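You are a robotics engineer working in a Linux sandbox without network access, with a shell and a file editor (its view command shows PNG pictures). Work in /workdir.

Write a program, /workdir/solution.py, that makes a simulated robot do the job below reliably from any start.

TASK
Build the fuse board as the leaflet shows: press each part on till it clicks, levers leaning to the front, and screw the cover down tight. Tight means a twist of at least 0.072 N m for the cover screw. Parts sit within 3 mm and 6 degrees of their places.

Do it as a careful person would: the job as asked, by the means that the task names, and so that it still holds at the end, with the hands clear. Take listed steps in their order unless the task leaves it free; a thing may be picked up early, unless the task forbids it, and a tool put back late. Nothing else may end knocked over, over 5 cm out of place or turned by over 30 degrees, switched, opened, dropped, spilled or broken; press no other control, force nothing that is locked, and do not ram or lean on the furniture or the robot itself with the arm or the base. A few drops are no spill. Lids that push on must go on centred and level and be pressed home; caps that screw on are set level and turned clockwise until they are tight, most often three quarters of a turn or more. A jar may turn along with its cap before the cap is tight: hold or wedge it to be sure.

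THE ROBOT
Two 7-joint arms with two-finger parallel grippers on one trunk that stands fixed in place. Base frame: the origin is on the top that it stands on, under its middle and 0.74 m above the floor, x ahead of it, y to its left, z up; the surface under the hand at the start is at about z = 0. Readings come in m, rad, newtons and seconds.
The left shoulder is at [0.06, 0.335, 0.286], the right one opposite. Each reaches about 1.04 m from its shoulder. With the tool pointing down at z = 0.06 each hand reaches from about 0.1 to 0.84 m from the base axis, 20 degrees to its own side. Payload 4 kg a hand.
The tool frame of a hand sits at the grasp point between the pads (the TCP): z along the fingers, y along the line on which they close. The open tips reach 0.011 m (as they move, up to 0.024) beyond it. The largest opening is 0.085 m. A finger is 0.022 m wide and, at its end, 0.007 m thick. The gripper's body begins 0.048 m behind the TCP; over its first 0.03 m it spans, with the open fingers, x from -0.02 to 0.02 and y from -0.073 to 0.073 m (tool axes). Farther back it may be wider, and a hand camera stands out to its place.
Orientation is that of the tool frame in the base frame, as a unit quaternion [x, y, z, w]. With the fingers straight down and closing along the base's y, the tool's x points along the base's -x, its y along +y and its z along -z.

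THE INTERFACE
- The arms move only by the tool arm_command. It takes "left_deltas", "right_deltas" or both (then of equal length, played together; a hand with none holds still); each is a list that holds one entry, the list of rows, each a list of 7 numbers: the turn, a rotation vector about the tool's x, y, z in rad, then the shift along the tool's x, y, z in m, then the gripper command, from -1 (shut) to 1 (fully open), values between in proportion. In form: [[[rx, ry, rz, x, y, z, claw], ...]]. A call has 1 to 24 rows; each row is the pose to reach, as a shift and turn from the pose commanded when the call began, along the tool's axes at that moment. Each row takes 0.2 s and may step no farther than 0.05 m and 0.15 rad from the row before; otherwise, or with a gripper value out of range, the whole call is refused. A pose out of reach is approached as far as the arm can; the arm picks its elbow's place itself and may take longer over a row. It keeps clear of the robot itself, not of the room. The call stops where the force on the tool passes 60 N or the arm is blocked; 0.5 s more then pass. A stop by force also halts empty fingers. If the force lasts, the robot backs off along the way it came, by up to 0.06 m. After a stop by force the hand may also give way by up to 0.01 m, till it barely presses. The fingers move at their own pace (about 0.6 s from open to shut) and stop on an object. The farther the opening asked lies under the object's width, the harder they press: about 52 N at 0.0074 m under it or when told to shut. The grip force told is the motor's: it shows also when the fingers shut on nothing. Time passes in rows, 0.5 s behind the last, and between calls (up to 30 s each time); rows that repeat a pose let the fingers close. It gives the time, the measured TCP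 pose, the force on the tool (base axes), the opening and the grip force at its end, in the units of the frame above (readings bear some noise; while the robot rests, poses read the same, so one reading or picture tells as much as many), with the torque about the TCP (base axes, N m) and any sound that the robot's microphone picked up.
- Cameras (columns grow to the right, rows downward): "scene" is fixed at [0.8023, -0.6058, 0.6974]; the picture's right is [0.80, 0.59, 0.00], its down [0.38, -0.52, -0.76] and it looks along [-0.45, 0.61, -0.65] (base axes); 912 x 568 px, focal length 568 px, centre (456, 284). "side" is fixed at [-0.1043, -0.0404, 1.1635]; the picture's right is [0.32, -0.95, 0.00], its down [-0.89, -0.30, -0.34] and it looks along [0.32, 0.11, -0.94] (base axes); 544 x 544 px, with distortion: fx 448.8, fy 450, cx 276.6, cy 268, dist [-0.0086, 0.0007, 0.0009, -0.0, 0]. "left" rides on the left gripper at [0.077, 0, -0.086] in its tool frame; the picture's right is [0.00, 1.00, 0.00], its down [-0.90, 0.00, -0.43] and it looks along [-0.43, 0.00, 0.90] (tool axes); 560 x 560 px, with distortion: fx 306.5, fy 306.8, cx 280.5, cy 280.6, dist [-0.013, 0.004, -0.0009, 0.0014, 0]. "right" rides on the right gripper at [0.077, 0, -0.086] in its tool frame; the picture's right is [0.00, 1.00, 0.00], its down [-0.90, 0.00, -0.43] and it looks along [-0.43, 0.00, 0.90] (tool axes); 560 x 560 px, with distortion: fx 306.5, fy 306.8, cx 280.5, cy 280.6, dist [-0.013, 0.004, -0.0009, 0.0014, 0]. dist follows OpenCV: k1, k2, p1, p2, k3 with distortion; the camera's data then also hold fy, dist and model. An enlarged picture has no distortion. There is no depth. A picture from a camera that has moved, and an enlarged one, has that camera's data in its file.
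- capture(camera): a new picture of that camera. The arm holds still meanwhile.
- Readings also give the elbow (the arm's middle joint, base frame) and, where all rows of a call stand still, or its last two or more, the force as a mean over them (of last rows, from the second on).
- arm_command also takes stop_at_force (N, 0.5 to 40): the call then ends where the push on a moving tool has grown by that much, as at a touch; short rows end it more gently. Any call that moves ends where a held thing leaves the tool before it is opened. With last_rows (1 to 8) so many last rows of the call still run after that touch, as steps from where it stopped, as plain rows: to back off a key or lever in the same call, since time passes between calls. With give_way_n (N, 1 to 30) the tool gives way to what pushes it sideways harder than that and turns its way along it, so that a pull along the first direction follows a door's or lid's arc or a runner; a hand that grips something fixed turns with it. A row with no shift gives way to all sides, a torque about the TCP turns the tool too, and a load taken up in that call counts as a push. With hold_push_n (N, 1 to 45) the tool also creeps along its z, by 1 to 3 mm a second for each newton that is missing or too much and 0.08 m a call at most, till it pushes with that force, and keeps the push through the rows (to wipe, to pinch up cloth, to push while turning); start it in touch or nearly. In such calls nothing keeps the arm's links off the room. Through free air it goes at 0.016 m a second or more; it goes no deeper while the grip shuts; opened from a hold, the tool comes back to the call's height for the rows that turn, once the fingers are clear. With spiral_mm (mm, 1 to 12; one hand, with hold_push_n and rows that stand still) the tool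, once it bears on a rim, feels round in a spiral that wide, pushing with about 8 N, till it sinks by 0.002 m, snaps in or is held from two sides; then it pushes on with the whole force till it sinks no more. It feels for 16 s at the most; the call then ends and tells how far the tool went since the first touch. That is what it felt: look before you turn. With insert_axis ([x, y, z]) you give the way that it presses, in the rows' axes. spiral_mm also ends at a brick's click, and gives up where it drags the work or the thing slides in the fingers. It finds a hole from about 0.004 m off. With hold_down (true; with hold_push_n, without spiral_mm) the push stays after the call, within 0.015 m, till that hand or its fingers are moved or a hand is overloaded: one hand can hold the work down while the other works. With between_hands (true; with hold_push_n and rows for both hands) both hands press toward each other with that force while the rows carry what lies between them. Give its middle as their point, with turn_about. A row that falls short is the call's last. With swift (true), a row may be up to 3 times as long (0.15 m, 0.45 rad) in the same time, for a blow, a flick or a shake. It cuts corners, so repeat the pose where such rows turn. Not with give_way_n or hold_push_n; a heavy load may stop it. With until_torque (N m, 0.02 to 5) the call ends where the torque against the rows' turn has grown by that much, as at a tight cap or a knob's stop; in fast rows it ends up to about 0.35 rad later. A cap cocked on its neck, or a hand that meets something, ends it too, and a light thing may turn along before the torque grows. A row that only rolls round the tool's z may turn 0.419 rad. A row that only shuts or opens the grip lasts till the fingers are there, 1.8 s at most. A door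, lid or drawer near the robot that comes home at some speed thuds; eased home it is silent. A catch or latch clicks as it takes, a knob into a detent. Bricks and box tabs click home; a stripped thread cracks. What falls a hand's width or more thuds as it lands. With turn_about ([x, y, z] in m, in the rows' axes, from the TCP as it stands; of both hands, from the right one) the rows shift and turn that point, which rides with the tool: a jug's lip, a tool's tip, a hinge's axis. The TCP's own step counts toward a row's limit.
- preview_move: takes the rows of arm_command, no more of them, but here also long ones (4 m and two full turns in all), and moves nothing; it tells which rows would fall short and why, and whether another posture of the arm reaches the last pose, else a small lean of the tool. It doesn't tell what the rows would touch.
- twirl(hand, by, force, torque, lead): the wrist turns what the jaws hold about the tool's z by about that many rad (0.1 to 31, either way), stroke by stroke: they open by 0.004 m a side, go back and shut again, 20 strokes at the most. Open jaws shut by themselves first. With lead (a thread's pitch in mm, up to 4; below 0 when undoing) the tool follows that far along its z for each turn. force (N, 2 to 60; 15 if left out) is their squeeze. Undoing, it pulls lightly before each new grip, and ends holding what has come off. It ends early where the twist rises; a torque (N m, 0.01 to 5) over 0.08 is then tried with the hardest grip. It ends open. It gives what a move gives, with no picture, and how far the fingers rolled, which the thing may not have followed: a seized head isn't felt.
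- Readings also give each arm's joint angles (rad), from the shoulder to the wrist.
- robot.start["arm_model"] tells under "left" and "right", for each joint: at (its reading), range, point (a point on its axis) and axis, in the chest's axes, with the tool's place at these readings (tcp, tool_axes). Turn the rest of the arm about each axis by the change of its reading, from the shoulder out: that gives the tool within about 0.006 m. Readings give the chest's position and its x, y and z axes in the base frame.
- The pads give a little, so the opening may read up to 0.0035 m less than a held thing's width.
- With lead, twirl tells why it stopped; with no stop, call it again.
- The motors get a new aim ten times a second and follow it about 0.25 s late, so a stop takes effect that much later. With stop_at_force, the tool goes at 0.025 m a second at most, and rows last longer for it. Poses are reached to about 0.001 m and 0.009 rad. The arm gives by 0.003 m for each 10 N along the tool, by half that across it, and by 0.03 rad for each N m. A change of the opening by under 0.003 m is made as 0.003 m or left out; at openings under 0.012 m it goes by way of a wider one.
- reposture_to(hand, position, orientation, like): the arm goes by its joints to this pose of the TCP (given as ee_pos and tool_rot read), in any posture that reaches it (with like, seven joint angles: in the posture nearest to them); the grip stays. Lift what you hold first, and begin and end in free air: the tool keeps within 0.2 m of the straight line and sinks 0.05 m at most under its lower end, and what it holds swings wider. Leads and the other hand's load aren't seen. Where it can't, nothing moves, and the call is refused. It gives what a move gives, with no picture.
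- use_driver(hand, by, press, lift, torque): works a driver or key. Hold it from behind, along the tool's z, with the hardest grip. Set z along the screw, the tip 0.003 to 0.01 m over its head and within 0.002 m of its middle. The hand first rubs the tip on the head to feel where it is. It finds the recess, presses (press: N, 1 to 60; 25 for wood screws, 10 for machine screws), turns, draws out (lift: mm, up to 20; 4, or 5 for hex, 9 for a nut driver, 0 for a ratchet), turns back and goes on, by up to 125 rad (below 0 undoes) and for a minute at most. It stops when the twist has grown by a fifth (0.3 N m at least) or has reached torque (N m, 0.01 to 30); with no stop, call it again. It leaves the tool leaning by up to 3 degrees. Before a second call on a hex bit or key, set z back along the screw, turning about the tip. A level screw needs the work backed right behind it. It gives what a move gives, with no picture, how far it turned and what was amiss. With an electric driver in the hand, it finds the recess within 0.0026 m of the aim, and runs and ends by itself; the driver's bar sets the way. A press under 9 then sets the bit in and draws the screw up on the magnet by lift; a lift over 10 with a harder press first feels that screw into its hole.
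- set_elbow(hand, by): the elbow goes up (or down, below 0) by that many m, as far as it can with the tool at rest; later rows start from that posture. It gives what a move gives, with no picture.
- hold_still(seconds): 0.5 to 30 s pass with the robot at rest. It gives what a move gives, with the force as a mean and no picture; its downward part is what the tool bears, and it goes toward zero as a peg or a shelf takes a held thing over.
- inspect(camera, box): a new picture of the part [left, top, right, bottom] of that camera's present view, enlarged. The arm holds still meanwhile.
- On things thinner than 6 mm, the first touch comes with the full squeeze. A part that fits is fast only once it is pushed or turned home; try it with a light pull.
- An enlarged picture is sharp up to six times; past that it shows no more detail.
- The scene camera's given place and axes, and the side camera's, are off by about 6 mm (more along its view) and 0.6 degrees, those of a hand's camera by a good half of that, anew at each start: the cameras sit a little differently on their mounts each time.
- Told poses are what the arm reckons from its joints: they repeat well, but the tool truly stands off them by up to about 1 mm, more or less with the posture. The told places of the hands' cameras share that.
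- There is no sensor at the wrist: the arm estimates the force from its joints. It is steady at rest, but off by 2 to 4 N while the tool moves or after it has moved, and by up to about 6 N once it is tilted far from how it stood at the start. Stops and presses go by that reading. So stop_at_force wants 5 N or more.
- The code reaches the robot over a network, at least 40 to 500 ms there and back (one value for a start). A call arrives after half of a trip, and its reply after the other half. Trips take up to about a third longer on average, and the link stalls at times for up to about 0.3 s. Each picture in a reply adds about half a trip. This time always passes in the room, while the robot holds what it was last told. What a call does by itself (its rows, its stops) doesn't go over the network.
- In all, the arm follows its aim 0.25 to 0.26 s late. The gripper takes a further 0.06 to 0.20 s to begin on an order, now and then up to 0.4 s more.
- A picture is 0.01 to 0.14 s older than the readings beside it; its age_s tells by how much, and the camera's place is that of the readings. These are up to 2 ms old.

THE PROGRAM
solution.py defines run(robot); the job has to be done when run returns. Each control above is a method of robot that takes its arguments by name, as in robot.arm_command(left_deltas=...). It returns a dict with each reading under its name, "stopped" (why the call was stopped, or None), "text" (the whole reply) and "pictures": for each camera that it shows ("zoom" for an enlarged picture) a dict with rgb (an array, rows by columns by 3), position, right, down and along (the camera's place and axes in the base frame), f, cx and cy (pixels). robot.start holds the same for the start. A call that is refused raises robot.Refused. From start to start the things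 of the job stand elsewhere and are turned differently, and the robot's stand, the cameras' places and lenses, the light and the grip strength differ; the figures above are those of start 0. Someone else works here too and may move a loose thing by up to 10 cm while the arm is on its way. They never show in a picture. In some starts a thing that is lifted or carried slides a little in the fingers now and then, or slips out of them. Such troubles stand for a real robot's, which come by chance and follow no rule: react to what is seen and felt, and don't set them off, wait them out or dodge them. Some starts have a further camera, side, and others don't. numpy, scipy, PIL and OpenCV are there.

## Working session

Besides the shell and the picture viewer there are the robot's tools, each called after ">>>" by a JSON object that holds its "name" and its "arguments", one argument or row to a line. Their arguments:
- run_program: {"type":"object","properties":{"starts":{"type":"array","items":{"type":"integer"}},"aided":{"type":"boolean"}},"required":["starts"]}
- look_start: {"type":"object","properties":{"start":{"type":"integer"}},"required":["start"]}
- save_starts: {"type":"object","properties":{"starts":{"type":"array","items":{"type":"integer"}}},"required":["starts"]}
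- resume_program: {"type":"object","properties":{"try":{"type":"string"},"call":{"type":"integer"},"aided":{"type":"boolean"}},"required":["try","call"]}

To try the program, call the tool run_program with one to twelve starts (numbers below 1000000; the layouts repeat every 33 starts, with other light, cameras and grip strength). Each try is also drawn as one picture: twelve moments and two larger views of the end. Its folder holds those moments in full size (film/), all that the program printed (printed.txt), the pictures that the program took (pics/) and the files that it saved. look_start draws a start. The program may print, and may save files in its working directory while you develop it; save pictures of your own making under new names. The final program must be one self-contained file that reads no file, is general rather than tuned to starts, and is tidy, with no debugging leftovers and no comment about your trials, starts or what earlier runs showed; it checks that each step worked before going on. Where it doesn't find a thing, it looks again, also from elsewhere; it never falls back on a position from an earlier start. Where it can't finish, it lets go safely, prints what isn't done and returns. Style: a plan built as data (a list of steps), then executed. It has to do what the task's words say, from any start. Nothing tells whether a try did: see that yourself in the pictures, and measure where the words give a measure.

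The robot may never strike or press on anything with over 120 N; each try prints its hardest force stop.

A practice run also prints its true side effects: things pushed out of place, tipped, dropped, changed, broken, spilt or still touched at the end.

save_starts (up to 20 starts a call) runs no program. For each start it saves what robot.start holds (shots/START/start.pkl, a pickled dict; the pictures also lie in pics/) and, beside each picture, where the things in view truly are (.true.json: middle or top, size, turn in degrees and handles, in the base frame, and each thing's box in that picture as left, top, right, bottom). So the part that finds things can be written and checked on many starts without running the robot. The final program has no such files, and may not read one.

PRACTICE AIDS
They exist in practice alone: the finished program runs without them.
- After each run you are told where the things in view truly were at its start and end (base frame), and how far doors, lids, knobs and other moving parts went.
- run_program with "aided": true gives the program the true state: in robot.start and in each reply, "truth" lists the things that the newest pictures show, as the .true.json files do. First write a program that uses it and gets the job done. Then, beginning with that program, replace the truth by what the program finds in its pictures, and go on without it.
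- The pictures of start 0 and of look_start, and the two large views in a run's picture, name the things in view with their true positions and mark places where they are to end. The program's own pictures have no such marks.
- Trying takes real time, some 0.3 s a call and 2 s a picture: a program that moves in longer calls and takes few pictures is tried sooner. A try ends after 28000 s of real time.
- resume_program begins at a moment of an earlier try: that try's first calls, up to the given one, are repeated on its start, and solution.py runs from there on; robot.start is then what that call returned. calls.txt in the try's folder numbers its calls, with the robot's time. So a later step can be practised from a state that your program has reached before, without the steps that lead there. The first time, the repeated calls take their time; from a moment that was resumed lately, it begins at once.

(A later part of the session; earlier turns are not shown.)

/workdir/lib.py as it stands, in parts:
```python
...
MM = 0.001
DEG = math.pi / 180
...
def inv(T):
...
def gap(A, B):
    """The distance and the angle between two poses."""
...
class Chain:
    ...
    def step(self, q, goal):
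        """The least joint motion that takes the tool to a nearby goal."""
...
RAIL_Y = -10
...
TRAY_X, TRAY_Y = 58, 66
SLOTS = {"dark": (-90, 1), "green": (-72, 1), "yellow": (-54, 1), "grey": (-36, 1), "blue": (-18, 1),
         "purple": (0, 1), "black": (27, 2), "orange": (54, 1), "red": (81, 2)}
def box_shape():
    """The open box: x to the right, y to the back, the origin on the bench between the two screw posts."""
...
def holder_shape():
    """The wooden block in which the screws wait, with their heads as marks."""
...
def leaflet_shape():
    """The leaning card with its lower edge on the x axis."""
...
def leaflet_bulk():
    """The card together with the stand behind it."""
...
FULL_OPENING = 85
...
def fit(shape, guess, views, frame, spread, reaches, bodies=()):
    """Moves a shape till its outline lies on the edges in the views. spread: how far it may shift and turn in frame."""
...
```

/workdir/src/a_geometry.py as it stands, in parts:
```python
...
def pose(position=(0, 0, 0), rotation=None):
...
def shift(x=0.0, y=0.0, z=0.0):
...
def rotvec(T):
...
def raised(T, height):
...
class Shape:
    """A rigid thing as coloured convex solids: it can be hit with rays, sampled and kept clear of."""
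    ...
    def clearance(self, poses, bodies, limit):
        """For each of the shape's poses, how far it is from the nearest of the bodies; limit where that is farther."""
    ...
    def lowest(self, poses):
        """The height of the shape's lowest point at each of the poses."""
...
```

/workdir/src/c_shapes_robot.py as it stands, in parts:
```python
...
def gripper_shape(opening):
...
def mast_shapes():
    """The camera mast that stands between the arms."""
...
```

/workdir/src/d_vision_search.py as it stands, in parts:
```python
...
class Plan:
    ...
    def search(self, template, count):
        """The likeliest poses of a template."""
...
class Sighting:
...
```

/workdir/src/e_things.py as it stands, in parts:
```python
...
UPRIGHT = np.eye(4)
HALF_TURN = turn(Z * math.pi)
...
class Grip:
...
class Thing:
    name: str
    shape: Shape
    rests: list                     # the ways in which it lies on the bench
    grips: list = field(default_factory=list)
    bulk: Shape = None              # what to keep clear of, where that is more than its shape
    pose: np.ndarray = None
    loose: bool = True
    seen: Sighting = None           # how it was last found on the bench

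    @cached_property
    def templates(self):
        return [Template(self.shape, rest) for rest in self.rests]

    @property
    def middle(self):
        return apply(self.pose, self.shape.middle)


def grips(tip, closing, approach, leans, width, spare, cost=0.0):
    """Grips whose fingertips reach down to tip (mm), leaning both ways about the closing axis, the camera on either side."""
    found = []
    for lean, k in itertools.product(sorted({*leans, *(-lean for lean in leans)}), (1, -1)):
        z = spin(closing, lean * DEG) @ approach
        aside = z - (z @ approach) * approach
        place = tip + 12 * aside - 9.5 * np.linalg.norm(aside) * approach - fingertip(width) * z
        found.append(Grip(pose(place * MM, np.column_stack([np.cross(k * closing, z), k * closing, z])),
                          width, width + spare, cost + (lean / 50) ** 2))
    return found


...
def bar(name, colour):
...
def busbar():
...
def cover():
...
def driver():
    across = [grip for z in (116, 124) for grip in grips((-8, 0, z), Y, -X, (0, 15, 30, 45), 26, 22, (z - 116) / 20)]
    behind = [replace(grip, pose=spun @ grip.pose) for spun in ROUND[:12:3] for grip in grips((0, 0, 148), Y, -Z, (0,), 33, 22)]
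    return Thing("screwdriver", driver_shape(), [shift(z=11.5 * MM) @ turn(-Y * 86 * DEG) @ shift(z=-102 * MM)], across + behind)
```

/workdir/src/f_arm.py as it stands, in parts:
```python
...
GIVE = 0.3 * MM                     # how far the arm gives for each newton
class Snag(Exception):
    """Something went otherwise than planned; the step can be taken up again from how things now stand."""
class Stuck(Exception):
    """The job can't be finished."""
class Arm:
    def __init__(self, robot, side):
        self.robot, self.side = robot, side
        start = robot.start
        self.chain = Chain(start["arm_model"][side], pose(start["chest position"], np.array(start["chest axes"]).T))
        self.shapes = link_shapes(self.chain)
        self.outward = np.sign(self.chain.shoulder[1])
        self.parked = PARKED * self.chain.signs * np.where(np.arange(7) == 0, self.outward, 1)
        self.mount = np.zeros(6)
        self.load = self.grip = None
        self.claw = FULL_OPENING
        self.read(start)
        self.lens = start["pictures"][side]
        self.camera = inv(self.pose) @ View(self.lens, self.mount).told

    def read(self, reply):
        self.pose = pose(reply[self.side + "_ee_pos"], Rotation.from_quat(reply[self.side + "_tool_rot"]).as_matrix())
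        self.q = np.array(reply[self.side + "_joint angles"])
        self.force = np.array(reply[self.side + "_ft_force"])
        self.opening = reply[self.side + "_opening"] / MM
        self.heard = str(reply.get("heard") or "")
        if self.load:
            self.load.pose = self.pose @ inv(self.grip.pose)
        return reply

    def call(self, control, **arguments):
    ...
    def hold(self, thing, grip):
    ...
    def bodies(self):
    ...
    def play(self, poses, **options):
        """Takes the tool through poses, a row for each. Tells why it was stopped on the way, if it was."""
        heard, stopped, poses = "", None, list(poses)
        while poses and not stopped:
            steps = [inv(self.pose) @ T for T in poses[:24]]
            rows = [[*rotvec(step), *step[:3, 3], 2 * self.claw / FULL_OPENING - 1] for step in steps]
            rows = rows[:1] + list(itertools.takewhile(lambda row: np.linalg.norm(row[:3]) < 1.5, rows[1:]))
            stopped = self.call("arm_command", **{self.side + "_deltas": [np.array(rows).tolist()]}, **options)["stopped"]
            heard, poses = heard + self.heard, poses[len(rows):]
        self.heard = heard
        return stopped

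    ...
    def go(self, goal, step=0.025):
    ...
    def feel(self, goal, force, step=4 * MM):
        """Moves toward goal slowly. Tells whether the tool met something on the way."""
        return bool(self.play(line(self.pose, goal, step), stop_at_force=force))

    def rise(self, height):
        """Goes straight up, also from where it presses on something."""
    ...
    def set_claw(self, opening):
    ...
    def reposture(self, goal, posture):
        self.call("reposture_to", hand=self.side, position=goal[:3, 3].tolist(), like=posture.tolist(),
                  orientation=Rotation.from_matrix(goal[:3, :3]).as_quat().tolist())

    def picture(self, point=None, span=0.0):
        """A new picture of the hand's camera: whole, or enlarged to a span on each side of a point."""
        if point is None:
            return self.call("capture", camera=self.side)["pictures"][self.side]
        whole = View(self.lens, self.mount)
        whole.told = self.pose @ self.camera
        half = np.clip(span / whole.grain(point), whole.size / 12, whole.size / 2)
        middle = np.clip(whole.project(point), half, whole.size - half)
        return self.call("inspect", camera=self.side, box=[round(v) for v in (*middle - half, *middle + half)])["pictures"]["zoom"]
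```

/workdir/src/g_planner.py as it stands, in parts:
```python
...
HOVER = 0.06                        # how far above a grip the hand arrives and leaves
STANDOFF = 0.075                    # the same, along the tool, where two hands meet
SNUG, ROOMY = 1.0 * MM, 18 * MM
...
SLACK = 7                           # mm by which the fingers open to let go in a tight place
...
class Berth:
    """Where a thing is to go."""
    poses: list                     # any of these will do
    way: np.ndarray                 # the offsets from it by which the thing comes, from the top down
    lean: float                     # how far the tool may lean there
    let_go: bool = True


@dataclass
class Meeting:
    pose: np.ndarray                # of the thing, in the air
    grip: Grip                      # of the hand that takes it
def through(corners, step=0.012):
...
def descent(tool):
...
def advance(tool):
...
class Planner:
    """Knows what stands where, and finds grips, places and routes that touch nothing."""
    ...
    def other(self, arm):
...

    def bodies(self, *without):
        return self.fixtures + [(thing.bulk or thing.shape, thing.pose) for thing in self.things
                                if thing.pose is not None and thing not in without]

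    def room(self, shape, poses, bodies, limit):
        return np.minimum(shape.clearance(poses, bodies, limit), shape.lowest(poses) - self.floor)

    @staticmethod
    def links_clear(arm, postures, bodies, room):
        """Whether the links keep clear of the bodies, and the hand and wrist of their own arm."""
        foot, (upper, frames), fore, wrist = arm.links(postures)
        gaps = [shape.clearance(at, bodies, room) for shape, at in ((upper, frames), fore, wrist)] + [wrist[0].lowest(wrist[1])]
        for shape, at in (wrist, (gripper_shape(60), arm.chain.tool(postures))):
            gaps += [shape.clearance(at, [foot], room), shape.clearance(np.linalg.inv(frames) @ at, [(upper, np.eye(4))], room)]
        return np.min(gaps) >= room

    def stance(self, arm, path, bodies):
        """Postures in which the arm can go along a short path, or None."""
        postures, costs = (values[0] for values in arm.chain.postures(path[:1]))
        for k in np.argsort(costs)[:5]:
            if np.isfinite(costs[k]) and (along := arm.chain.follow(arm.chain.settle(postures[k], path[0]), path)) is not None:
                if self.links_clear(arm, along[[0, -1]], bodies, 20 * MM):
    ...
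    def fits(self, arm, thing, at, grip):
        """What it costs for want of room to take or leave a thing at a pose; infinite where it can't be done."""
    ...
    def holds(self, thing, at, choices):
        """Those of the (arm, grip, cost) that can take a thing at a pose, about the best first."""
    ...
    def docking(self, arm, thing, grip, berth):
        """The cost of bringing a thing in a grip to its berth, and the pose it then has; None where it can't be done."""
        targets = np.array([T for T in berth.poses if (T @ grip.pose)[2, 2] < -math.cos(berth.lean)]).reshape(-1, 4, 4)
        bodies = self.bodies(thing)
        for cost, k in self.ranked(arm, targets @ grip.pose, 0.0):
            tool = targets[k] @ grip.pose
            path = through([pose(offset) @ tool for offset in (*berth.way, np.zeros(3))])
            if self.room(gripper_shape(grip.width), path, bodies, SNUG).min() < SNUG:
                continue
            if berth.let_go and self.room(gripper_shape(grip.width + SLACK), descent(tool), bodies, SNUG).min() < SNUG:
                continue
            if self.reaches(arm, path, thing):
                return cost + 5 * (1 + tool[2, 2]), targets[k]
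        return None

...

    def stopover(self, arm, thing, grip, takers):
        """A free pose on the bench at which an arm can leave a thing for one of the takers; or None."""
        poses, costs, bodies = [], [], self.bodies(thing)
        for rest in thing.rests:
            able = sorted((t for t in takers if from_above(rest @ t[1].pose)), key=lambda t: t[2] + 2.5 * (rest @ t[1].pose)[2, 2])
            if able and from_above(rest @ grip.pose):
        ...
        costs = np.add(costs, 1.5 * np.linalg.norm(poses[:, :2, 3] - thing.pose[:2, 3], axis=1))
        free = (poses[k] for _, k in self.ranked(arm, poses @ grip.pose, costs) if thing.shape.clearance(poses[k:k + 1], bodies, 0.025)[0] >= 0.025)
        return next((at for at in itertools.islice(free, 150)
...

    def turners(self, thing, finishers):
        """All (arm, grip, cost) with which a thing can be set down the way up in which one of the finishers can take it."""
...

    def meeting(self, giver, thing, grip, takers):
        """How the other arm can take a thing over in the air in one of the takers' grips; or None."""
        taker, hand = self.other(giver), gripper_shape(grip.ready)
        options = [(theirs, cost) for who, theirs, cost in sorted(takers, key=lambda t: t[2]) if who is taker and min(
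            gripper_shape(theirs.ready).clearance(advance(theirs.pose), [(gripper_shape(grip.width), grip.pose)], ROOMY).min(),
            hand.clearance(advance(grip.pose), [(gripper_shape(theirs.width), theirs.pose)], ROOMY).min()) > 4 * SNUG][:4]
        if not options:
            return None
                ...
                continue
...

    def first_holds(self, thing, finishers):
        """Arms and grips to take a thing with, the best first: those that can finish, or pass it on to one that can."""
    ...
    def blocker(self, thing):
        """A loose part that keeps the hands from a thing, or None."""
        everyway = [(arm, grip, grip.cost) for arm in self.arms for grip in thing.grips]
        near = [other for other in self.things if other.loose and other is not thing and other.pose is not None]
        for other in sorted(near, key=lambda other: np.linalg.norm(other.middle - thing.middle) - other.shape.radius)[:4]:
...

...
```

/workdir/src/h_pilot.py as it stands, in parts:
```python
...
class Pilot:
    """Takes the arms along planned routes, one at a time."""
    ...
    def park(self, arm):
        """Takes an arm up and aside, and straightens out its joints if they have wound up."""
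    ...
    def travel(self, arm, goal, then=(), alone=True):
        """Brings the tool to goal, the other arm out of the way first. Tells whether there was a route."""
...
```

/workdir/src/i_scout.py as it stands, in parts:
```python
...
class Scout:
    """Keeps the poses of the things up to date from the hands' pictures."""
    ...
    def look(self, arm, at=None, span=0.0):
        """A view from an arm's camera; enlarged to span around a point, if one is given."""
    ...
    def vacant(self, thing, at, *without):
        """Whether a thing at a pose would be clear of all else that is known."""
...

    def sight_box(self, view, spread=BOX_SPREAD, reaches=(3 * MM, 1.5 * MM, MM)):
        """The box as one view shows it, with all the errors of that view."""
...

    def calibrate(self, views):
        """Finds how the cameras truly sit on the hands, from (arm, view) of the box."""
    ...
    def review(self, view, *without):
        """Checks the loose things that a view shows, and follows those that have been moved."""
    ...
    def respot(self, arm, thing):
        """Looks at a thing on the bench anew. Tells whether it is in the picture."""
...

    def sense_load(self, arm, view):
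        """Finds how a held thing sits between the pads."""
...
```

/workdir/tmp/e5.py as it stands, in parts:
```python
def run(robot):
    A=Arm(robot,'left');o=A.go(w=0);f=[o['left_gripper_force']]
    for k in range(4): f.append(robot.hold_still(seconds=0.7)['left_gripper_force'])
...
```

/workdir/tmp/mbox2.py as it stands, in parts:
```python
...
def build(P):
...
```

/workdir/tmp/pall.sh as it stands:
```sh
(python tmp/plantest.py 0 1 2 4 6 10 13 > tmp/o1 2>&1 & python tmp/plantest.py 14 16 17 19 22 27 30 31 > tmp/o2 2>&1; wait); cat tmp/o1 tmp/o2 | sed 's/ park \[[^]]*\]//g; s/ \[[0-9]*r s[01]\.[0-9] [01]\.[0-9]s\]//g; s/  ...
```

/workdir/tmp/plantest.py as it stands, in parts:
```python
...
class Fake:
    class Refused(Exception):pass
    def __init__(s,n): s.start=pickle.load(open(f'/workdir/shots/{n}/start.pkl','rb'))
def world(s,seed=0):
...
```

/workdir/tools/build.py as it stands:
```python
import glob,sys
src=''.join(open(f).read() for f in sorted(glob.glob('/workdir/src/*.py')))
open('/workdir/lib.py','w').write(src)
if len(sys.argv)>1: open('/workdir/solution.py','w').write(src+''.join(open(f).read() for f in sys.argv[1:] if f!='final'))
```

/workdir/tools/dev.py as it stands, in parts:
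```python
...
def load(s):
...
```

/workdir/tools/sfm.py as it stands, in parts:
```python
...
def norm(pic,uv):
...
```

```bash
cd /workdir; cat > src/j_hands.py <<'E'


# ---------------------------------------------------------------- taking, passing on and setting down

TOUCH = 9                           # newtons by which the push grows when the hand meets something


def gripping(arm, grip):
    return -4.5 < arm.opening - grip.width < 3


class Hands:
    """Gets a thing into the grip that its berth calls for."""

    def __init__(self, planner, pilot, scout):
        self.planner, self.pilot, self.scout = planner, pilot, scout

    def holder(self, thing):
        return next((arm for arm in self.planner.arms if arm.load is thing), None)

    def arrive(self, arm, path, alone=True):
        """Brings the tool to the start of a short path that it has to follow next."""
        if not self.pilot.travel(arm, path[0], path, alone):
            raise Snag(f"no route for the {arm.side} arm")

    def check_load(self, arm):
        """Looks at what a hand holds, and gives the view."""
        if not gripping(arm, arm.grip):
            raise Snag(f"the {arm.load.name} is no longer held as it was")
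        self.scout.sense_load(arm, view := self.scout.look(arm))
        return view

    def approach(self, thing, holds):
        """Brings a hand over a thing for the first of the (arm, grip) that has a route, and gives that pair or None."""
        for arm, grip in itertools.islice(holds, 6):
            path, arm.claw = descent(thing.pose @ grip.pose), grip.ready
            if self.pilot.travel(arm, path[0], path):
                return arm, grip
        return None

    def pick(self, thing, arm, grip):
        """Takes the thing over which the hand hovers."""
        for _ in range(3):
            before = thing.pose
            if not self.scout.respot(arm, thing):
                self.scout.search(thing)
            distance, angle = gap(before, thing.pose)
            tool = thing.pose @ grip.pose
            if gap(arm.pose, raised(tool, HOVER))[0] > 0.02 or angle > 0.3 or self.planner.fits(arm, thing, thing.pose, grip) == math.inf:
                raise Snag(f"the {thing.name} is not as it was")
            arm.go(raised(tool, HOVER))
            if distance < 5 * MM:
                break
        if arm.feel(tool, TOUCH) and arm.pose[2, 3] > tool[2, 3] + 2.5 * MM:
            arm.go(raised(tool, HOVER))
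            raise Snag(f"the hand met something over the {thing.name}")
        arm.set_claw(0)
        if not gripping(arm, grip):
            width = arm.opening
            arm.set_claw(max(grip.ready, width + SLACK))
            arm.go(raised(tool, HOVER))
            raise Snag(f"the fingers shut to {width:.0f} mm at the {thing.name}")
        arm.hold(thing, grip)
        arm.go(raised(arm.pose, HOVER), 0.012)
        self.check_load(arm)

    @staticmethod
    def ease(arm, resting):
        """Lets a downward push go, without leaving the place."""
        for _ in range(3):
            if (push := arm.force[2] - resting) > 4:
                arm.rise((push - 1) * GIVE)

    def let_go(self, arm, opening, at):
        """Leaves the held thing at a pose, and rises clear of it."""
        thing = arm.load
        arm.hold(None, None)
        thing.pose = at
        arm.set_claw(opening)
        arm.rise(HOVER)

    def set_down(self, arm, at):
        """Sets the held thing on the bench."""
        thing = arm.load
        self.arrive(arm, descent(at @ arm.grip.pose))
        self.scout.review(self.check_load(arm), thing)
        tool = at @ arm.grip.pose
        if not self.scout.vacant(thing, at) or gripper_shape(arm.grip.width).lowest(tool) < 0:
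            raise Snag(f"the {thing.name} can't be set down as planned")
        arm.go(raised(tool, HOVER))
        resting = arm.force[2]
        if not arm.feel(raised(tool, 6 * MM), TOUCH):
            arm.feel(raised(tool, -3 * MM), 5, 1.2 * MM)
        if arm.pose[2, 3] > tool[2, 3] + 5 * MM:
            arm.go(raised(tool, HOVER))
            raise Snag(f"something is under the {thing.name}")
        self.ease(arm, resting)
        self.let_go(arm, arm.grip.ready, at)
        if not self.scout.respot(arm, thing):
            self.scout.search(thing)

    def hand_over(self, giver, meeting):
        thing, taker, grip = giver.load, self.planner.other(giver), meeting.grip
        self.arrive(giver, advance(meeting.pose @ giver.grip.pose)[::-1])
        taker.claw = grip.ready
        self.arrive(taker, advance(thing.pose @ grip.pose), alone=False)
        giver.play([giver.pose])
        self.check_load(giver)
        if not self.planner.compatible(giver.grip, grip, 2 * SNUG):
            raise Snag(f"the {thing.name} has slid too far to be handed over")
        spread = np.repeat([1.5 * MM, 0.01], 3)
        tool = fit(thing.shape, thing.pose, [self.scout.look(taker)], pose(thing.middle), spread, (4 * MM, 2 * MM, MM)).pose @ grip.pose
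        taker.go(clear := tool @ shift(z=-STANDOFF))
        if not taker.feel(tool, TOUCH):
            taker.set_claw(0)
        if taker.claw or not gripping(taker, grip):
            taker.set_claw(grip.ready)
            taker.go(clear)
            raise Snag(f"the {taker.side} hand didn't get hold of the {thing.name}")
        giver.set_claw(giver.grip.ready)
        giver.hold(None, None)
        taker.hold(thing, grip)
        giver.go(giver.pose @ shift(z=-STANDOFF), 0.015)

    def clear_away(self, blocker, thing):
        """Moves a part that is in the way to a free place well away from a thing."""
        everyway = [(arm, grip, grip.cost) for arm in self.planner.arms for grip in blocker.grips]
        if not (hold := self.approach(blocker, (hold[:2] for hold in self.planner.holds(blocker, blocker.pose, everyway)))):
            raise Stuck(f"the {blocker.name} is in the way and can't be reached")
        self.pick(blocker, *hold)
        self.put_aside(hold[0], thing.middle)

    def put_aside(self, arm, away_from=None):
        everyway = [(each, grip, grip.cost) for each in self.planner.arms for grip in arm.load.grips]
        if (at := self.planner.stopover(arm, arm.load, arm.grip, everyway, away_from)) is None:
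            raise Stuck(f"there is no place to set the {arm.load.name} down")
        self.set_down(arm, at)

    def bring(self, thing, berth):
        """Ends with the thing held over its berth. Gives the arm, the pose that the thing is to get, and a fresh view."""
        planner = self.planner
        for arm in planner.arms:
            if arm.load not in (None, thing):
                self.put_aside(arm)
        finishers = planner.finishers(thing, berth)
        for _ in range(12):
            if not (arm := self.holder(thing)):
                if hold := self.approach(thing, planner.first_holds(thing, finishers)):
                    self.pick(thing, *hold)
                elif blocker := planner.blocker(thing):
                    self.clear_away(blocker, thing)
                else:
                    self.scout.search(thing)
                    raise Snag(f"no way to take the {thing.name} is found")
            elif docking := planner.docking(arm, thing, arm.grip, berth):
                self.arrive(arm, berth.path(docking[1] @ arm.grip.pose))
                view = self.check_load(arm)
                if planner.docking(arm, thing, arm.grip, replace(berth, poses=[docking[1]])):
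                    return arm, docking[1], view
            elif meeting := planner.meeting(arm, thing, arm.grip, finishers):
                self.hand_over(arm, meeting)
            elif (at := planner.stopover(arm, thing, arm.grip, finishers)) is not None \
                    or (at := planner.stopover(arm, thing, arm.grip, planner.turners(thing, finishers))) is not None:
                self.set_down(arm, at)
            else:
                self.put_aside(arm)
        raise Snag(f"the {thing.name} doesn't get into a good grip")

    def take_stock(self):
        """After a snag: finds out whether what was held still is."""
        for arm in self.planner.arms:
            arm.play([arm.pose] * 2)
            if (thing := arm.load) and not gripping(arm, arm.grip):
                arm.hold(None, None)
                arm.set_claw(FULL_OPENING)
                self.scout.search(thing)
E
cat > src/k_fitter.py <<'E'


# ---------------------------------------------------------------- the steps of the job

PUSHES = (24, 36, 48)               # newtons, tried in turn till a part clicks
NEAR_BOX = np.array([1.5 * MM, 1.5 * MM, 0.7 * MM, 0.003, 0.003, 0.006])


class Fitter:
    def __init__(self, robot, things):
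        self.things = {thing.name: thing for thing in things}
        self.arms, self.box = [Arm(robot, "left"), Arm(robot, "right")], self.things["box"]
        self.planner = Planner(self.arms, self.box, things, [(shape, np.eye(4)) for shape in mast_shapes()])
        self.pilot = Pilot(self.planner)
        self.scout = Scout(self.planner, self.pilot)
        self.hands = Hands(self.planner, self.pilot, self.scout)

    def berth(self, place, way, twins=(UPRIGHT,), lean=35 * DEG):
        """A berth from a place and a way in, given in mm in the frame of the box."""
        return Berth([self.box.pose @ pose(np.multiply(place, MM)) @ twin for twin in twins],
                     np.multiply(way, MM) @ self.box.pose[:3, :3].T, lean)

    def lower(self, arm, tool, berth, tolerance):
        """Takes the held thing down its way till it touches, which has to be within tolerance of the end."""
        corners = [pose(offset) @ tool for offset in berth.way]
        arm.go(corners[0])
        resting, arm.heard = arm.force[2], ""
        if not any(arm.feel(corner, TOUCH) for corner in corners[1:]):
            arm.feel(raised(tool, -2 * MM), 7, 2.5 * MM)
        if (height := arm.pose[2, 3] - tool[2, 3]) > tolerance:
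            arm.rise(corners[0][2, 3] - arm.pose[2, 3])
            raise Snag(f"the {arm.load.name} met something {height / MM:.0f} mm above its place")
        return resting

    def press(self, arm, resting):
        """Pushes down ever harder till there is a click. Tells whether there was one."""
        for push in PUSHES:
            if "snap" not in arm.heard and (missing := push - arm.force[2] + resting) > 5:
                arm.feel(raised(arm.pose, -2 * missing * GIVE - 2 * MM), min(missing, 40), 1.5 * MM)
        clicked = "snap" in arm.heard
        self.hands.ease(arm, resting)
        return clicked

    def misfit(self, arm, thing, place):
        """How far a thing is seen to be from its place in the box: the distance, and the angle."""
        view = self.scout.look(arm)
        place = self.scout.sight_box(view, NEAR_BOX).pose @ inv(self.box.pose) @ place
        seen = fit(thing.shape, place, [view], place, np.array([2 * MM, 1.5 * MM, 1.5 * MM, 0.02, 0.02, 0.02]), (4 * MM, 2 * MM, MM), self.planner.bodies(thing))
        print("   misfit", np.round((inv(place) @ seen.pose)[:3, 3] / MM, 1), np.round(rotvec(inv(place) @ seen.pose) / DEG, 1), round(seen.support, 2))
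        return gap(place, seen.pose)

    def survey(self):
        self.scout.survey()

    def press_on(self, name, place, way, twins=(UPRIGHT,), clicks=True):
        thing, berth = self.things[name], self.berth(place, way, twins)
        arm, target, view = self.hands.bring(thing, berth)
        tool = self.scout.sight_box(view, NEAR_BOX).pose @ inv(self.box.pose) @ target @ arm.grip.pose
        resting = self.lower(arm, tool, berth, 6 * MM)
        clicked = self.press(arm, resting) if clicks else True
        self.hands.ease(arm, resting)
        self.hands.let_go(arm, arm.grip.width + SLACK, target)
        thing.loose = False
        print("   clicked", clicked)
        self.misfit(arm, thing, target)

    def withdraw(self):
        for arm in self.arms:
            self.pilot.park(arm)
E
cat > src/z_plan.py <<'E'


# ---------------------------------------------------------------- the plan

MODULES = {"isolator": "red", "surge module": "orange", "earth leakage trip": "black", "purple breaker": "purple",
           "blue breaker": "blue", "grey breaker": "grey", "yellow breaker": "yellow", "green breaker": "green", "blank": "dark"}
ONTO_RAIL = [(-2, 0, 92), (-2, 0, 27), (-0.3, 0, 24)]
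TRIES = 6


def make_things():
    return [Thing("box", box_shape(), [UPRIGHT], loose=False), Thing("screw holder", holder_shape(), [UPRIGHT], loose=False),
            Thing("leaflet", leaflet_shape(), [shift(y=-95 * MM)], bulk=leaflet_bulk(), loose=False),
            *itertools.starmap(module, MODULES.items()), bar("green bar", "green"), bar("blue bar", "blue"), busbar(), cover(), driver()]


def make_plan():
    """The steps in the leaflet's order: a label, what to do, and with what. Places are in mm in the frame of the box."""
    plan = [("find everything", Fitter.survey, {})]
    plan += [(f"press on the {name}", Fitter.press_on, dict(name=name, place=(x, TRAY_Y, 30.5), way=[(0, 0, 60), (0, 0, 10)], twins=[UPRIGHT, HALF_TURN]))
             for name, x in (("green bar", -TRAY_X), ("blue bar", TRAY_X))]
    plan += [(f"press on the {name}", Fitter.press_on, dict(name=name, place=(SLOTS[colour][0], RAIL_Y, 9), way=ONTO_RAIL))
             for name, colour in MODULES.items()]
    plan += [("press on the busbar", Fitter.press_on, dict(name="busbar", place=(-27, -52, 51.5), way=[(0, 0, 50), (0, 0, 12)])),
             ("put on the cover", Fitter.press_on, dict(name="cover", place=(0, 0, 40), way=[(0, 0, 65), (0, 0, 37)], clicks=False)),
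             ("take the hands away", Fitter.withdraw, {})]
    return plan


def carry_out(fitter, action, arguments):
    """Does one step, taking it up again after each snag."""
    for attempt in range(TRIES):
        try:
            if attempt:
                fitter.hands.take_stock()
            return action(fitter, **arguments)
        except Snag as snag:
            print(f"  {snag}")
    raise Stuck("it went wrong too often")


def run(robot):
    fitter, plan = Fitter(robot, make_things()), make_plan()
    for index, (label, action, arguments) in enumerate(plan):
        print(label)
        try:
            carry_out(fitter, action, arguments)
        except Stuck as reason:
            print(f"Stopped: {reason}. Not done: {'; '.join(step[0] for step in plan[index:])}.")
            return
    print("The fuse board is built.")
E
python - <<'E'
p='/workdir/src/g_planner.py';s=open(p).read()
s=s.replace('''    let_go: bool = True

''','''    let_go: bool = True

    def path(self, tool):
        return through([pose(offset) @ tool for offset in (*self.way, np.zeros(3))])

''',1)
s=s.replace("            path = through([pose(offset) @ tool for offset in (*berth.way, np.zeros(3))])\n","            path = berth.path(tool)\n")
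a=s.index('        options = [(theirs, cost) for who');b=s.index('        if not options:')
s=s[:a]+'''        options = [(theirs, cost) for who, theirs, cost in sorted(takers, key=lambda t: t[2])
                   if who is taker and self.compatible(grip, theirs, 4 * SNUG)][:4]
'''+s[b:]
s=s.replace('''    def meeting(''','''    @staticmethod
    def compatible(one, two, room):
        """Whether each of two hands can come to its grip on a thing, and leave it, while the other one holds."""
        return all(gripper_shape(moving.ready).clearance(advance(moving.pose), [(gripper_shape(still.width), still.pose)], room).min() >= room
                   for moving, still in ((one, two), (two, one)))

    def meeting(''')
s=s.replace("def stopover(self, arm, thing, grip, takers):","def stopover(self, arm, thing, grip, takers, away_from=None):")
s=s.replace('''        free = (poses[k] for''','''        if away_from is not None:
            costs[np.linalg.norm(poses[:, :3, 3] - away_from, axis=1) < thing.shape.radius + 0.17] = math.inf
        free = (poses[k] for''')
s=s.replace("if other.loose and other is not thing and other.pose is not None]","if other.loose and other.part and other is not thing and other.pose is not None]")
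open(p,'w').write(s)
p='/workdir/src/e_things.py';s=open(p).read()
s=s.replace("    loose: bool = True\n","    loose: bool = True\n    part: bool = True               # of the fuse board, so that it needn't stay where it is\n")
s=s.replace("across + behind)","across + behind, part=False)")
open(p,'w').write(s)
p='/workdir/src/f_arm.py';s=open(p).read()
s=s.replace('''        self.heard = str(reply.get("heard") or "")
''','''        self.heard += str(reply.get("heard") or "")
''').replace('''        self.claw = FULL_OPENING
''','''        self.claw, self.heard = FULL_OPENING, ""
''').replace('heard, stopped, poses = "", None, list(poses)','stopped, poses = None, list(poses)').replace("            heard, poses = heard + self.heard, poses[len(rows):]\n        self.heard = heard\n","            poses = poses[len(rows):]\n")
open(p,'w').write(s)
E
cat > tools/devrun.py <<'E'


# ================================================================ development harness
import pickle as _pk, time as _tm, os as _os, sys as _sys, traceback as _tb, builtins as _bi, resource as _rs
_CFG = eval(open('/workdir/tmp/cfg.txt').read())
_LOG = open('trace.txt', 'w'); _ST = dict(calls=0, t=0.0, pic=None, truth={}, fitter=None); _VIEWS = []
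np.set_printoptions(precision=1, suppress=True, linewidth=200)
def _t(*a): _bi.print(f"[{_ST['calls']} {_ST['t']:.0f}s]", *a, file=_LOG, flush=True)
def print(*a):
    _t('##', *a)
    if _CFG.get('echo'): _bi.print(*a)
class _Spy:
    def __init__(s, r): s.r, s.Refused, s.start = r, r.Refused, r.start
    def __getattr__(s, n):
        def f(**k):
            _ST['calls'] += 1
            o = getattr(s.r, n)(**k); _ST['t'] = o['time_s']
            for t in o.get('truth') or []: _ST['truth'][t['name']] = t
            side = k.get('hand') or k.get('camera') or ('left' if 'left_deltas' in k else 'right')
            if side not in ('left', 'right'): return o
            rows = k.get(side + '_deltas', [[]])[0]
            extra = [l for l in o['text'].split('\n') if not l.startswith(('left_', 'right_', 'chest', 'time_s', 'left j', 'right j'))]
            if n not in ('capture', 'inspect'):
                _t(' ', side[0], n.replace('arm_command', 'mv'), len(rows), {a: b for a, b in k.items() if a not in ('left_deltas', 'right_deltas', 'hand', 'position', 'orientation', 'like')} or '',
                   np.array(o[side + '_ee_pos']) * 1000, 'F', np.array(o[side + '_ft_force']), 'op %.1f' % (o[side + '_opening'] * 1000), 'g', o[side + '_gripper_force'],
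                   *(['q', np.array(o[side + '_joint angles'])] if len(rows) > 6 and not k.get('stop_at_force') or not rows else []), *extra)
            return o
        return f
def _wrap(cls, name, after):
    old = getattr(cls, name)
    def new(self, *a, **k):
        t = _tm.process_time(); r = old(self, *a, **k); after(self, r, _tm.process_time() - t, *a, **k); return r
    setattr(cls, name, new)
def _state(f):
    return dict(things={t.name: (t.pose, t.loose, t.seen and (t.seen.grade, next(i for i, x in enumerate(t.templates) if x is t.seen.template), t.seen.shown)) for t in f.planner.things},
                arms=[(a.mount.copy(), a.load and a.load.name, a.grip and vars(a.grip), a.claw, a.pose, a.q, a.opening) for a in f.arms], bench=f.planner.bench,
                fix=[(s.vertices, T) for s, T in f.planner.fixtures[2:]], calls=_ST['calls'], extra={k: v for k, v in vars(f).items() if isinstance(v, (dict, set)) and k != 'things'})
def _restore(f, S):
    for t in f.planner.things:
        t.pose, t.loose, s = S['things'].get(t.name, (None, t.loose, None))
        t.seen = s and Sighting(s[0], t.pose, t.templates[s[1]], s[2])
    for a, (m, load, grip, claw, *_) in zip(f.arms, S['arms']):
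        a.mount[:] = m; a.claw = claw; a.load = load and f.things[load]; a.grip = grip and Grip(**grip)
    f.planner.bench = S['bench']; f.planner.fixtures += [(Shape([('', v)]), T) for v, T in S['fix']]; _ST['calls'] = S['calls']; vars(f).update(S.get('extra', {}))
def _looked(self, v, dt, arm, *a, **k):
    _t('  look', arm.side, len(_VIEWS)); _VIEWS.append(0)
    pic = dict(v.picture, rgb=cv2.imencode('.png', v.picture['rgb'])[1])
    _pk.dump(dict(pic=pic, side=arm.side, state=_state(_ST['fitter']), truth=dict(_ST['truth'])), open('views/%03d.pkl' % (len(_VIEWS) - 1), 'wb'))
def _found(self, r, dt, things, *a): _t('  find %.1fs' % dt, *[f"{t.name}:{t.seen.grade:.2f}@{t.middle * 1000}" if t in r else t.name + ':NONE' for t in things])
def _sensed(self, r, dt, arm, *a, **k):
    near = min(arm.load.grips, key=lambda g: np.dot(gap(g.pose, arm.grip.pose), (1, .03))); D = inv(near.pose @ shift(z=.02)) @ arm.grip.pose @ shift(z=.02)
    _t('  in hand %.1fs' % dt, arm.load.name, 'support %.2f' % r, D[:3, 3] * 1000, rotvec(D) / DEG)
_wrap(Scout, 'look', _looked); _wrap(Scout, 'find', _found); _wrap(Scout, 'sense_load', _sensed)
_wrap(Scout, 'sight_box', lambda s, r, dt, *a: _t('  box %.2f' % r.support, (inv(s.box.pose) @ r.pose)[:3, 3] * 1000, rotvec(inv(s.box.pose) @ r.pose) / DEG))
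_wrap(Scout, 'calibrate', lambda s, r, dt, *a: _t('  cal', s.box.pose[:2, 3] * 1000, *[a.mount * 1000 for a in s.planner.arms]))
_wrap(Planner, 'route', lambda s, r, dt, *a: (r is None or dt > 1.5) and _t('  route %.1fs' % dt, 'NONE' if r is None else len(r)))
_wrap(Hands, 'approach', lambda s, r, dt, *a: _t('  approach %.1fs' % dt, r and (r[0].side, r[1].width, round(r[1].cost, 2), round(math.degrees(math.acos(min(1, -r[0].pose[2, 2])))))))
_carry = carry_out
def run(robot):
    _os.makedirs('views', exist_ok=True); t0 = _tm.time(); spy = _Spy(robot); first = 0; start = int(_os.getcwd().split('start')[-1])
    if 'resume' in _CFG:
        d, first = _CFG['resume']; spy.start = {**_pk.load(open(f'/workdir/runs/{d}/start.pkl', 'rb')), **{k: v for k, v in robot.start.items() if k != 'pictures'}}
    _pk.dump(_pk.load(open(f'/workdir/runs/{d}/start.pkl', 'rb')) if first else dict(robot.start), open('start.pkl', 'wb'))
    f = _ST['fitter'] = Fitter(spy, make_things()); plan = make_plan(); snags = 0
    if first:
        o = _pk.load(open('start.pkl', 'rb'))
        for a in f.arms: a.camera = Arm(type('R', (), dict(start=o)), a.side).camera
        _restore(f, _pk.load(open(f'/workdir/runs/{d}/state{first}.pkl', 'rb')))
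    try:
        if 'exp' in _CFG: return experiment(f, robot)
        for i, (label, action, arguments) in enumerate(plan):
            if i < first: continue
            _pk.dump(_state(f), open(f'state{i}.pkl', 'wb'))
            if i >= _CFG.get('until', 99): break
            print('STEP', i, label); _carry(f, action, arguments)
        _t('## END')
    except Stuck as e:
        _t('## STUCK', e); _bi.print('STUCK', e)
        if hasattr(f, 'give_up'): f.give_up()
    except Exception: _t('## CRASH', _tb.format_exc()); _bi.print('CRASH')
    _t('## cpu %.0f wall %.0f mem %d' % (_tm.process_time(), _tm.time() - t0, _rs.getrusage(0).ru_maxrss // 1024))
E
echo "dict(until=4)" > tmp/cfg.txt; python tools/build.py tools/devrun.py; python -c "import solution"; (for i in $(seq 40); do sleep 10; free -m | sed -n 2p; ps aux --sort=-rss | sed -n 2,3p | cut -c1-130; done > tmp/mem.txt 2>&1 &)
```

```text
(no output)
```

>>> {"name": "run_program", "arguments": {
  "starts": [0],
  "aided": true
}}

```text
start 0: the program ran to its end; ended at 19 s after 8 calls; force stops 0; side effects: none; picture: runs/020_start0/film.png
truly, at the start (base frame, m): fuse board cover middle [0.384, 0.505, 0.025], turned 88.0 degrees; blank module middle [0.442, -0.008, 0.036], turned -65.0 degrees; green breaker middle [0.142, -0.018, 0.041], turned -115.0 degrees; yellow breaker middle [0.206, -0.271, 0.041], turned -95.0 degrees; grey breaker middle [0.24, -0.212, 0.041], turned -66.0 degrees; blue breaker middle [0.255, -0.07, 0.041], turned -110.0 degrees; purple breaker middle [0.279, -0.138, 0.041], turned -84.0 degrees; earth leakage trip middle [0.479, -0.109, 0.018], turned -103.0 degrees; surge module middle [0.431, -0.243, 0.037], turned -104.0 degrees; main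 isolator middle [0.451, -0.336, 0.018], turned -152.0 degrees; busbar middle [0.157, 0.599, 0.01], turned -113.0 degrees; green terminal bar middle [0.267, -0.368, 0.008], turned -2.0 degrees; blue terminal bar middle [0.016, -0.146, 0.008], turned -44.0 degrees; cover screw middle [0.225, 0.442, 0.016], turned -90.0 degrees; cover screw middle [0.225, 0.398, 0.016], turned -90.0 degrees; green screwdriver middle [0.478, 0.198, 0.015], turned -91.0 degrees
truly, at the end (base frame, m): fuse board cover middle [0.384, 0.505, 0.025], turned 88.0 degrees; blank module middle [0.442, -0.008, 0.036], turned -65.0 degrees; green breaker middle [0.142, -0.018, 0.041], turned -115.0 degrees; yellow breaker middle [0.206, -0.271, 0.041], turned -95.0 degrees; grey breaker middle [0.24, -0.212, 0.041], turned -66.0 degrees; blue breaker middle [0.255, -0.07, 0.041], turned -110.0 degrees; purple breaker middle [0.279, -0.138, 0.041], turned -84.0 degrees; earth leakage trip middle [0.479, -0.109, 0.018], turned -103.0 degrees; surge module middle [0.431, -0.243, 0.037], turned -104.0 degrees; main isolator middle [0.451, -0.336, 0.018], turned -152.0 degrees; busbar middle [0.157, 0.599, 0.01], turned -113.0 degrees; green terminal bar middle [0.267, -0.368, 0.008], turned -2.0 degrees; blue terminal bar middle [0.016, -0.146, 0.008], turned -44.0 degrees; cover screw middle [0.225, 0.442, 0.016], turned -90.0 degrees; cover screw middle [0.225, 0.398, 0.016], turned -90.0 degrees
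CRASH
```

```bash
cd /workdir; cat runs/020_start0/trace.txt | cut -c1-220; head -12 tmp/mem.txt
```

```text
[0 0s] ## STEP 0 find everything
[1 2s]   l mv 7  [430.3 159.6 450.1] F [ 0.2  0.1 -0.2] op 85.1 g 0.0 q [-0.   0.3 -0.7  1.1  0.2  1.8  2.5]
[2 4s]   r mv 6  [ 407.4 -213.1  449.9] F [ 1.8 -1.  -2.4] op 85.1 g 0.0
[3 7s]   l mv 11  [536.  244.3 467.3] F [ 0.3 -1.3  0.8] op 85.1 g 0.1 q [-0.1  0.3 -0.4  1.1  0.1  1.6  1.5]
[4 10s]   l mv 11  [609.1 386.5 512.6] F [-0.2 -0.5  0.5] op 85.1 g 0.1 q [-0.2  0.3 -0.1  1.   0.   1.4  0.4]
[5 12s]   l mv 5  [622.9 447.9 535.8] F [-0.3  0.1  0.9] op 85.1 g 0.1
[6 15s]   r mv 11  [ 349.7 -183.4  464.1] F [ 1.4 -2.4 -1.9] op 85.1 g 0.0 q [-0.2  0.2 -0.9  1.2  0.2  1.9  1.1]
[7 18s]   r mv 12  [ 294.  -152.9  477.2] F [ 1.1 -1.  -1.5] op 85.1 g 0.1 q [-0.1  0.1 -0.7  1.2 -0.1  1.9 -0.3]
[8 18s] ## CRASH Traceback (most recent call last):
  File "solution.py", line 1827, in run
    print('STEP', i, label); _carry(f, action, arguments)
                             ~~~~~~^^^^^^^^^^^^^^^^^^^^^^
  File "solution.py", line 1737, in carry_out
    return action(fitter, **arguments)
  File "solution.py", line 1685, in survey
    self.scout.survey()
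    ~~~~~~~~~~~~~~~~~^^
  File "solution.py", line 1388, in survey
    take(arms[index], target)
    ~~~~^^^^^^^^^^^^^^^^^^^^^
  File "solution.py", line 1383, in take
    views.append((arm, view := self.look(arm)))
                               ~~~~~~~~~^^^^^
  File "solution.py", line 1784, in new
    t = _tm.process_time(); r = old(self, *a, **k); after(self, r, _tm.process_time() - t, *a, **k); return r
                                ~~~^^^^^^^^^^^^^^^
  File "solution.py", line 1321, in look
    return View(arm.picture(at, span), arm.mount, robot)
                ~~~~~~~~~~~^^^^^^^^^^
  File "solution.py", line 931, in picture
    return self.call("capture", camera=self.side)["pictures"][self.side]
           ~~~~~~~~~^^^^^^^^^^^^^^^^^^^^^^^^^^^^^
  File "solution.py", line 874, in call
    return self.read(getattr(self.robot, control)(**arguments))
                     ~~~~~~~~~~~~~~~~~~~~~~~~~~~~^^^^^^^^^^^^^
  File "solution.py", line 1769, in f
    o = getattr(s.r, n)(**k); _ST['t'] = o['time_s']
                                         ~^^^^^^^^^^
KeyError: 'time_s'

[8 18s] ## cpu 1 wall 12 mem 113
Mem:            3984         330        3567          13         306        3653
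root         1  0.3  0.3  65900 13636 ?        S<Ll 20:11   0:31 /process_api --firecracker-init --addr 0.0.0.0:2024 --max-ws-buff
Mem:            3984         326        3573          13         305        3657
root         1  0.3  0.3  65384 13192 ?        S<Ll 20:11   0:31 /process_api --firecracker-init --addr 0.0.0.0:2024 --max-ws-buff
Mem:            3984         328        3572          13         304        3656
root         1  0.3  0.3  65384 13192 ?        S<Ll 20:11   0:31 /process_api --firecracker-init --addr 0.0.0.0:2024 --max-ws-buff
Mem:            3984         394        3492          13         319        3590
```

```bash
cd /workdir; python - <<'E'
p='/workdir/src/f_arm.py';s=open(p).read()
s=s.replace('return self.call("capture", camera=self.side)','return self.robot.capture(camera=self.side)').replace('return self.call("inspect", camera','return self.robot.inspect(camera')
open(p,'w').write(s)
p='/workdir/tools/devrun.py';s=open(p).read()
s=s.replace("_ST['t'] = o['time_s']","_ST['t'] = o.get('time_s', _ST['t'])")
open(p,'w').write(s)
E
python tools/build.py tools/devrun.py; wc -l solution.py src/*
```

```text
  1833 solution.py
   201 src/a_geometry.py
   112 src/b_chain.py
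   101 src/c_shapes.py
    43 src/c_shapes_robot.py
   134 src/d_vision.py
   154 src/d_vision_search.py
    84 src/e_things.py
   107 src/f_arm.py
   299 src/g_planner.py
    61 src/h_pilot.py
   160 src/i_scout.py
   176 src/j_hands.py
    69 src/k_fitter.py
    51 src/z_plan.py
  3585 total
```

>>> {"name": "run_program", "arguments": {
  "starts": [0],
  "aided": true
}}

```text
start 0: the program ran to its end; ended at 302 s after 129 calls; force stops 0; side effects: none; picture: runs/021_start0/film.png
truly, at the start (base frame, m): fuse board cover middle [0.384, 0.505, 0.025], turned 88.0 degrees; blank module middle [0.442, -0.008, 0.036], turned -65.0 degrees; green breaker middle [0.142, -0.018, 0.041], turned -115.0 degrees; yellow breaker middle [0.206, -0.271, 0.041], turned -95.0 degrees; grey breaker middle [0.24, -0.212, 0.041], turned -66.0 degrees; blue breaker middle [0.255, -0.07, 0.041], turned -110.0 degrees; purple breaker middle [0.279, -0.138, 0.041], turned -84.0 degrees; earth leakage trip middle [0.479, -0.109, 0.018], turned -103.0 degrees; surge module middle [0.431, -0.243, 0.037], turned -104.0 degrees; main isolator middle [0.451, -0.336, 0.018], turned -152.0 degrees; busbar middle [0.157, 0.599, 0.01], turned -113.0 degrees; green terminal bar middle [0.267, -0.368, 0.008], turned -2.0 degrees; blue terminal bar middle [0.016, -0.146, 0.008], turned -44.0 degrees; cover screw middle [0.225, 0.442, 0.016], turned -90.0 degrees; cover screw middle [0.225, 0.398, 0.016], turned -90.0 degrees; green screwdriver middle [0.478, 0.198, 0.015], turned -91.0 degrees
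truly, at the end (base frame, m): fuse board cover middle [0.384, 0.505, 0.025], turned 88.0 degrees; blank module middle [0.442, -0.008, 0.036], turned -65.0 degrees; green breaker middle [0.142, -0.018, 0.041], turned -115.0 degrees; yellow breaker middle [0.206, -0.271, 0.041], turned -95.0 degrees; grey breaker middle [0.24, -0.212, 0.041], turned -66.0 degrees; blue breaker middle [0.255, -0.07, 0.041], turned -110.0 degrees; purple breaker middle [0.279, -0.138, 0.041], turned -84.0 degrees; earth leakage trip middle [0.479, -0.109, 0.018], turned -103.0 degrees; surge module middle [0.431, -0.243, 0.037], turned -104.0 degrees; main isolator middle [0.305, 0.106, 0.05], turned -90.0 degrees; busbar middle [0.157, 0.599, 0.01], turned -113.0 degrees; green terminal bar middle [0.381, 0.243, 0.043], turned 90.0 degrees; blue terminal bar middle [0.381, 0.127, 0.043], turned 90.0 degrees; cover screw middle [0.225, 0.442, 0.016], turned -90.0 degrees; cover screw middle [0.225, 0.398, 0.016], turned -90.0 degrees; green screwdriver middle [0.478, 0.198, 0.015], turned -91.0 degrees
```

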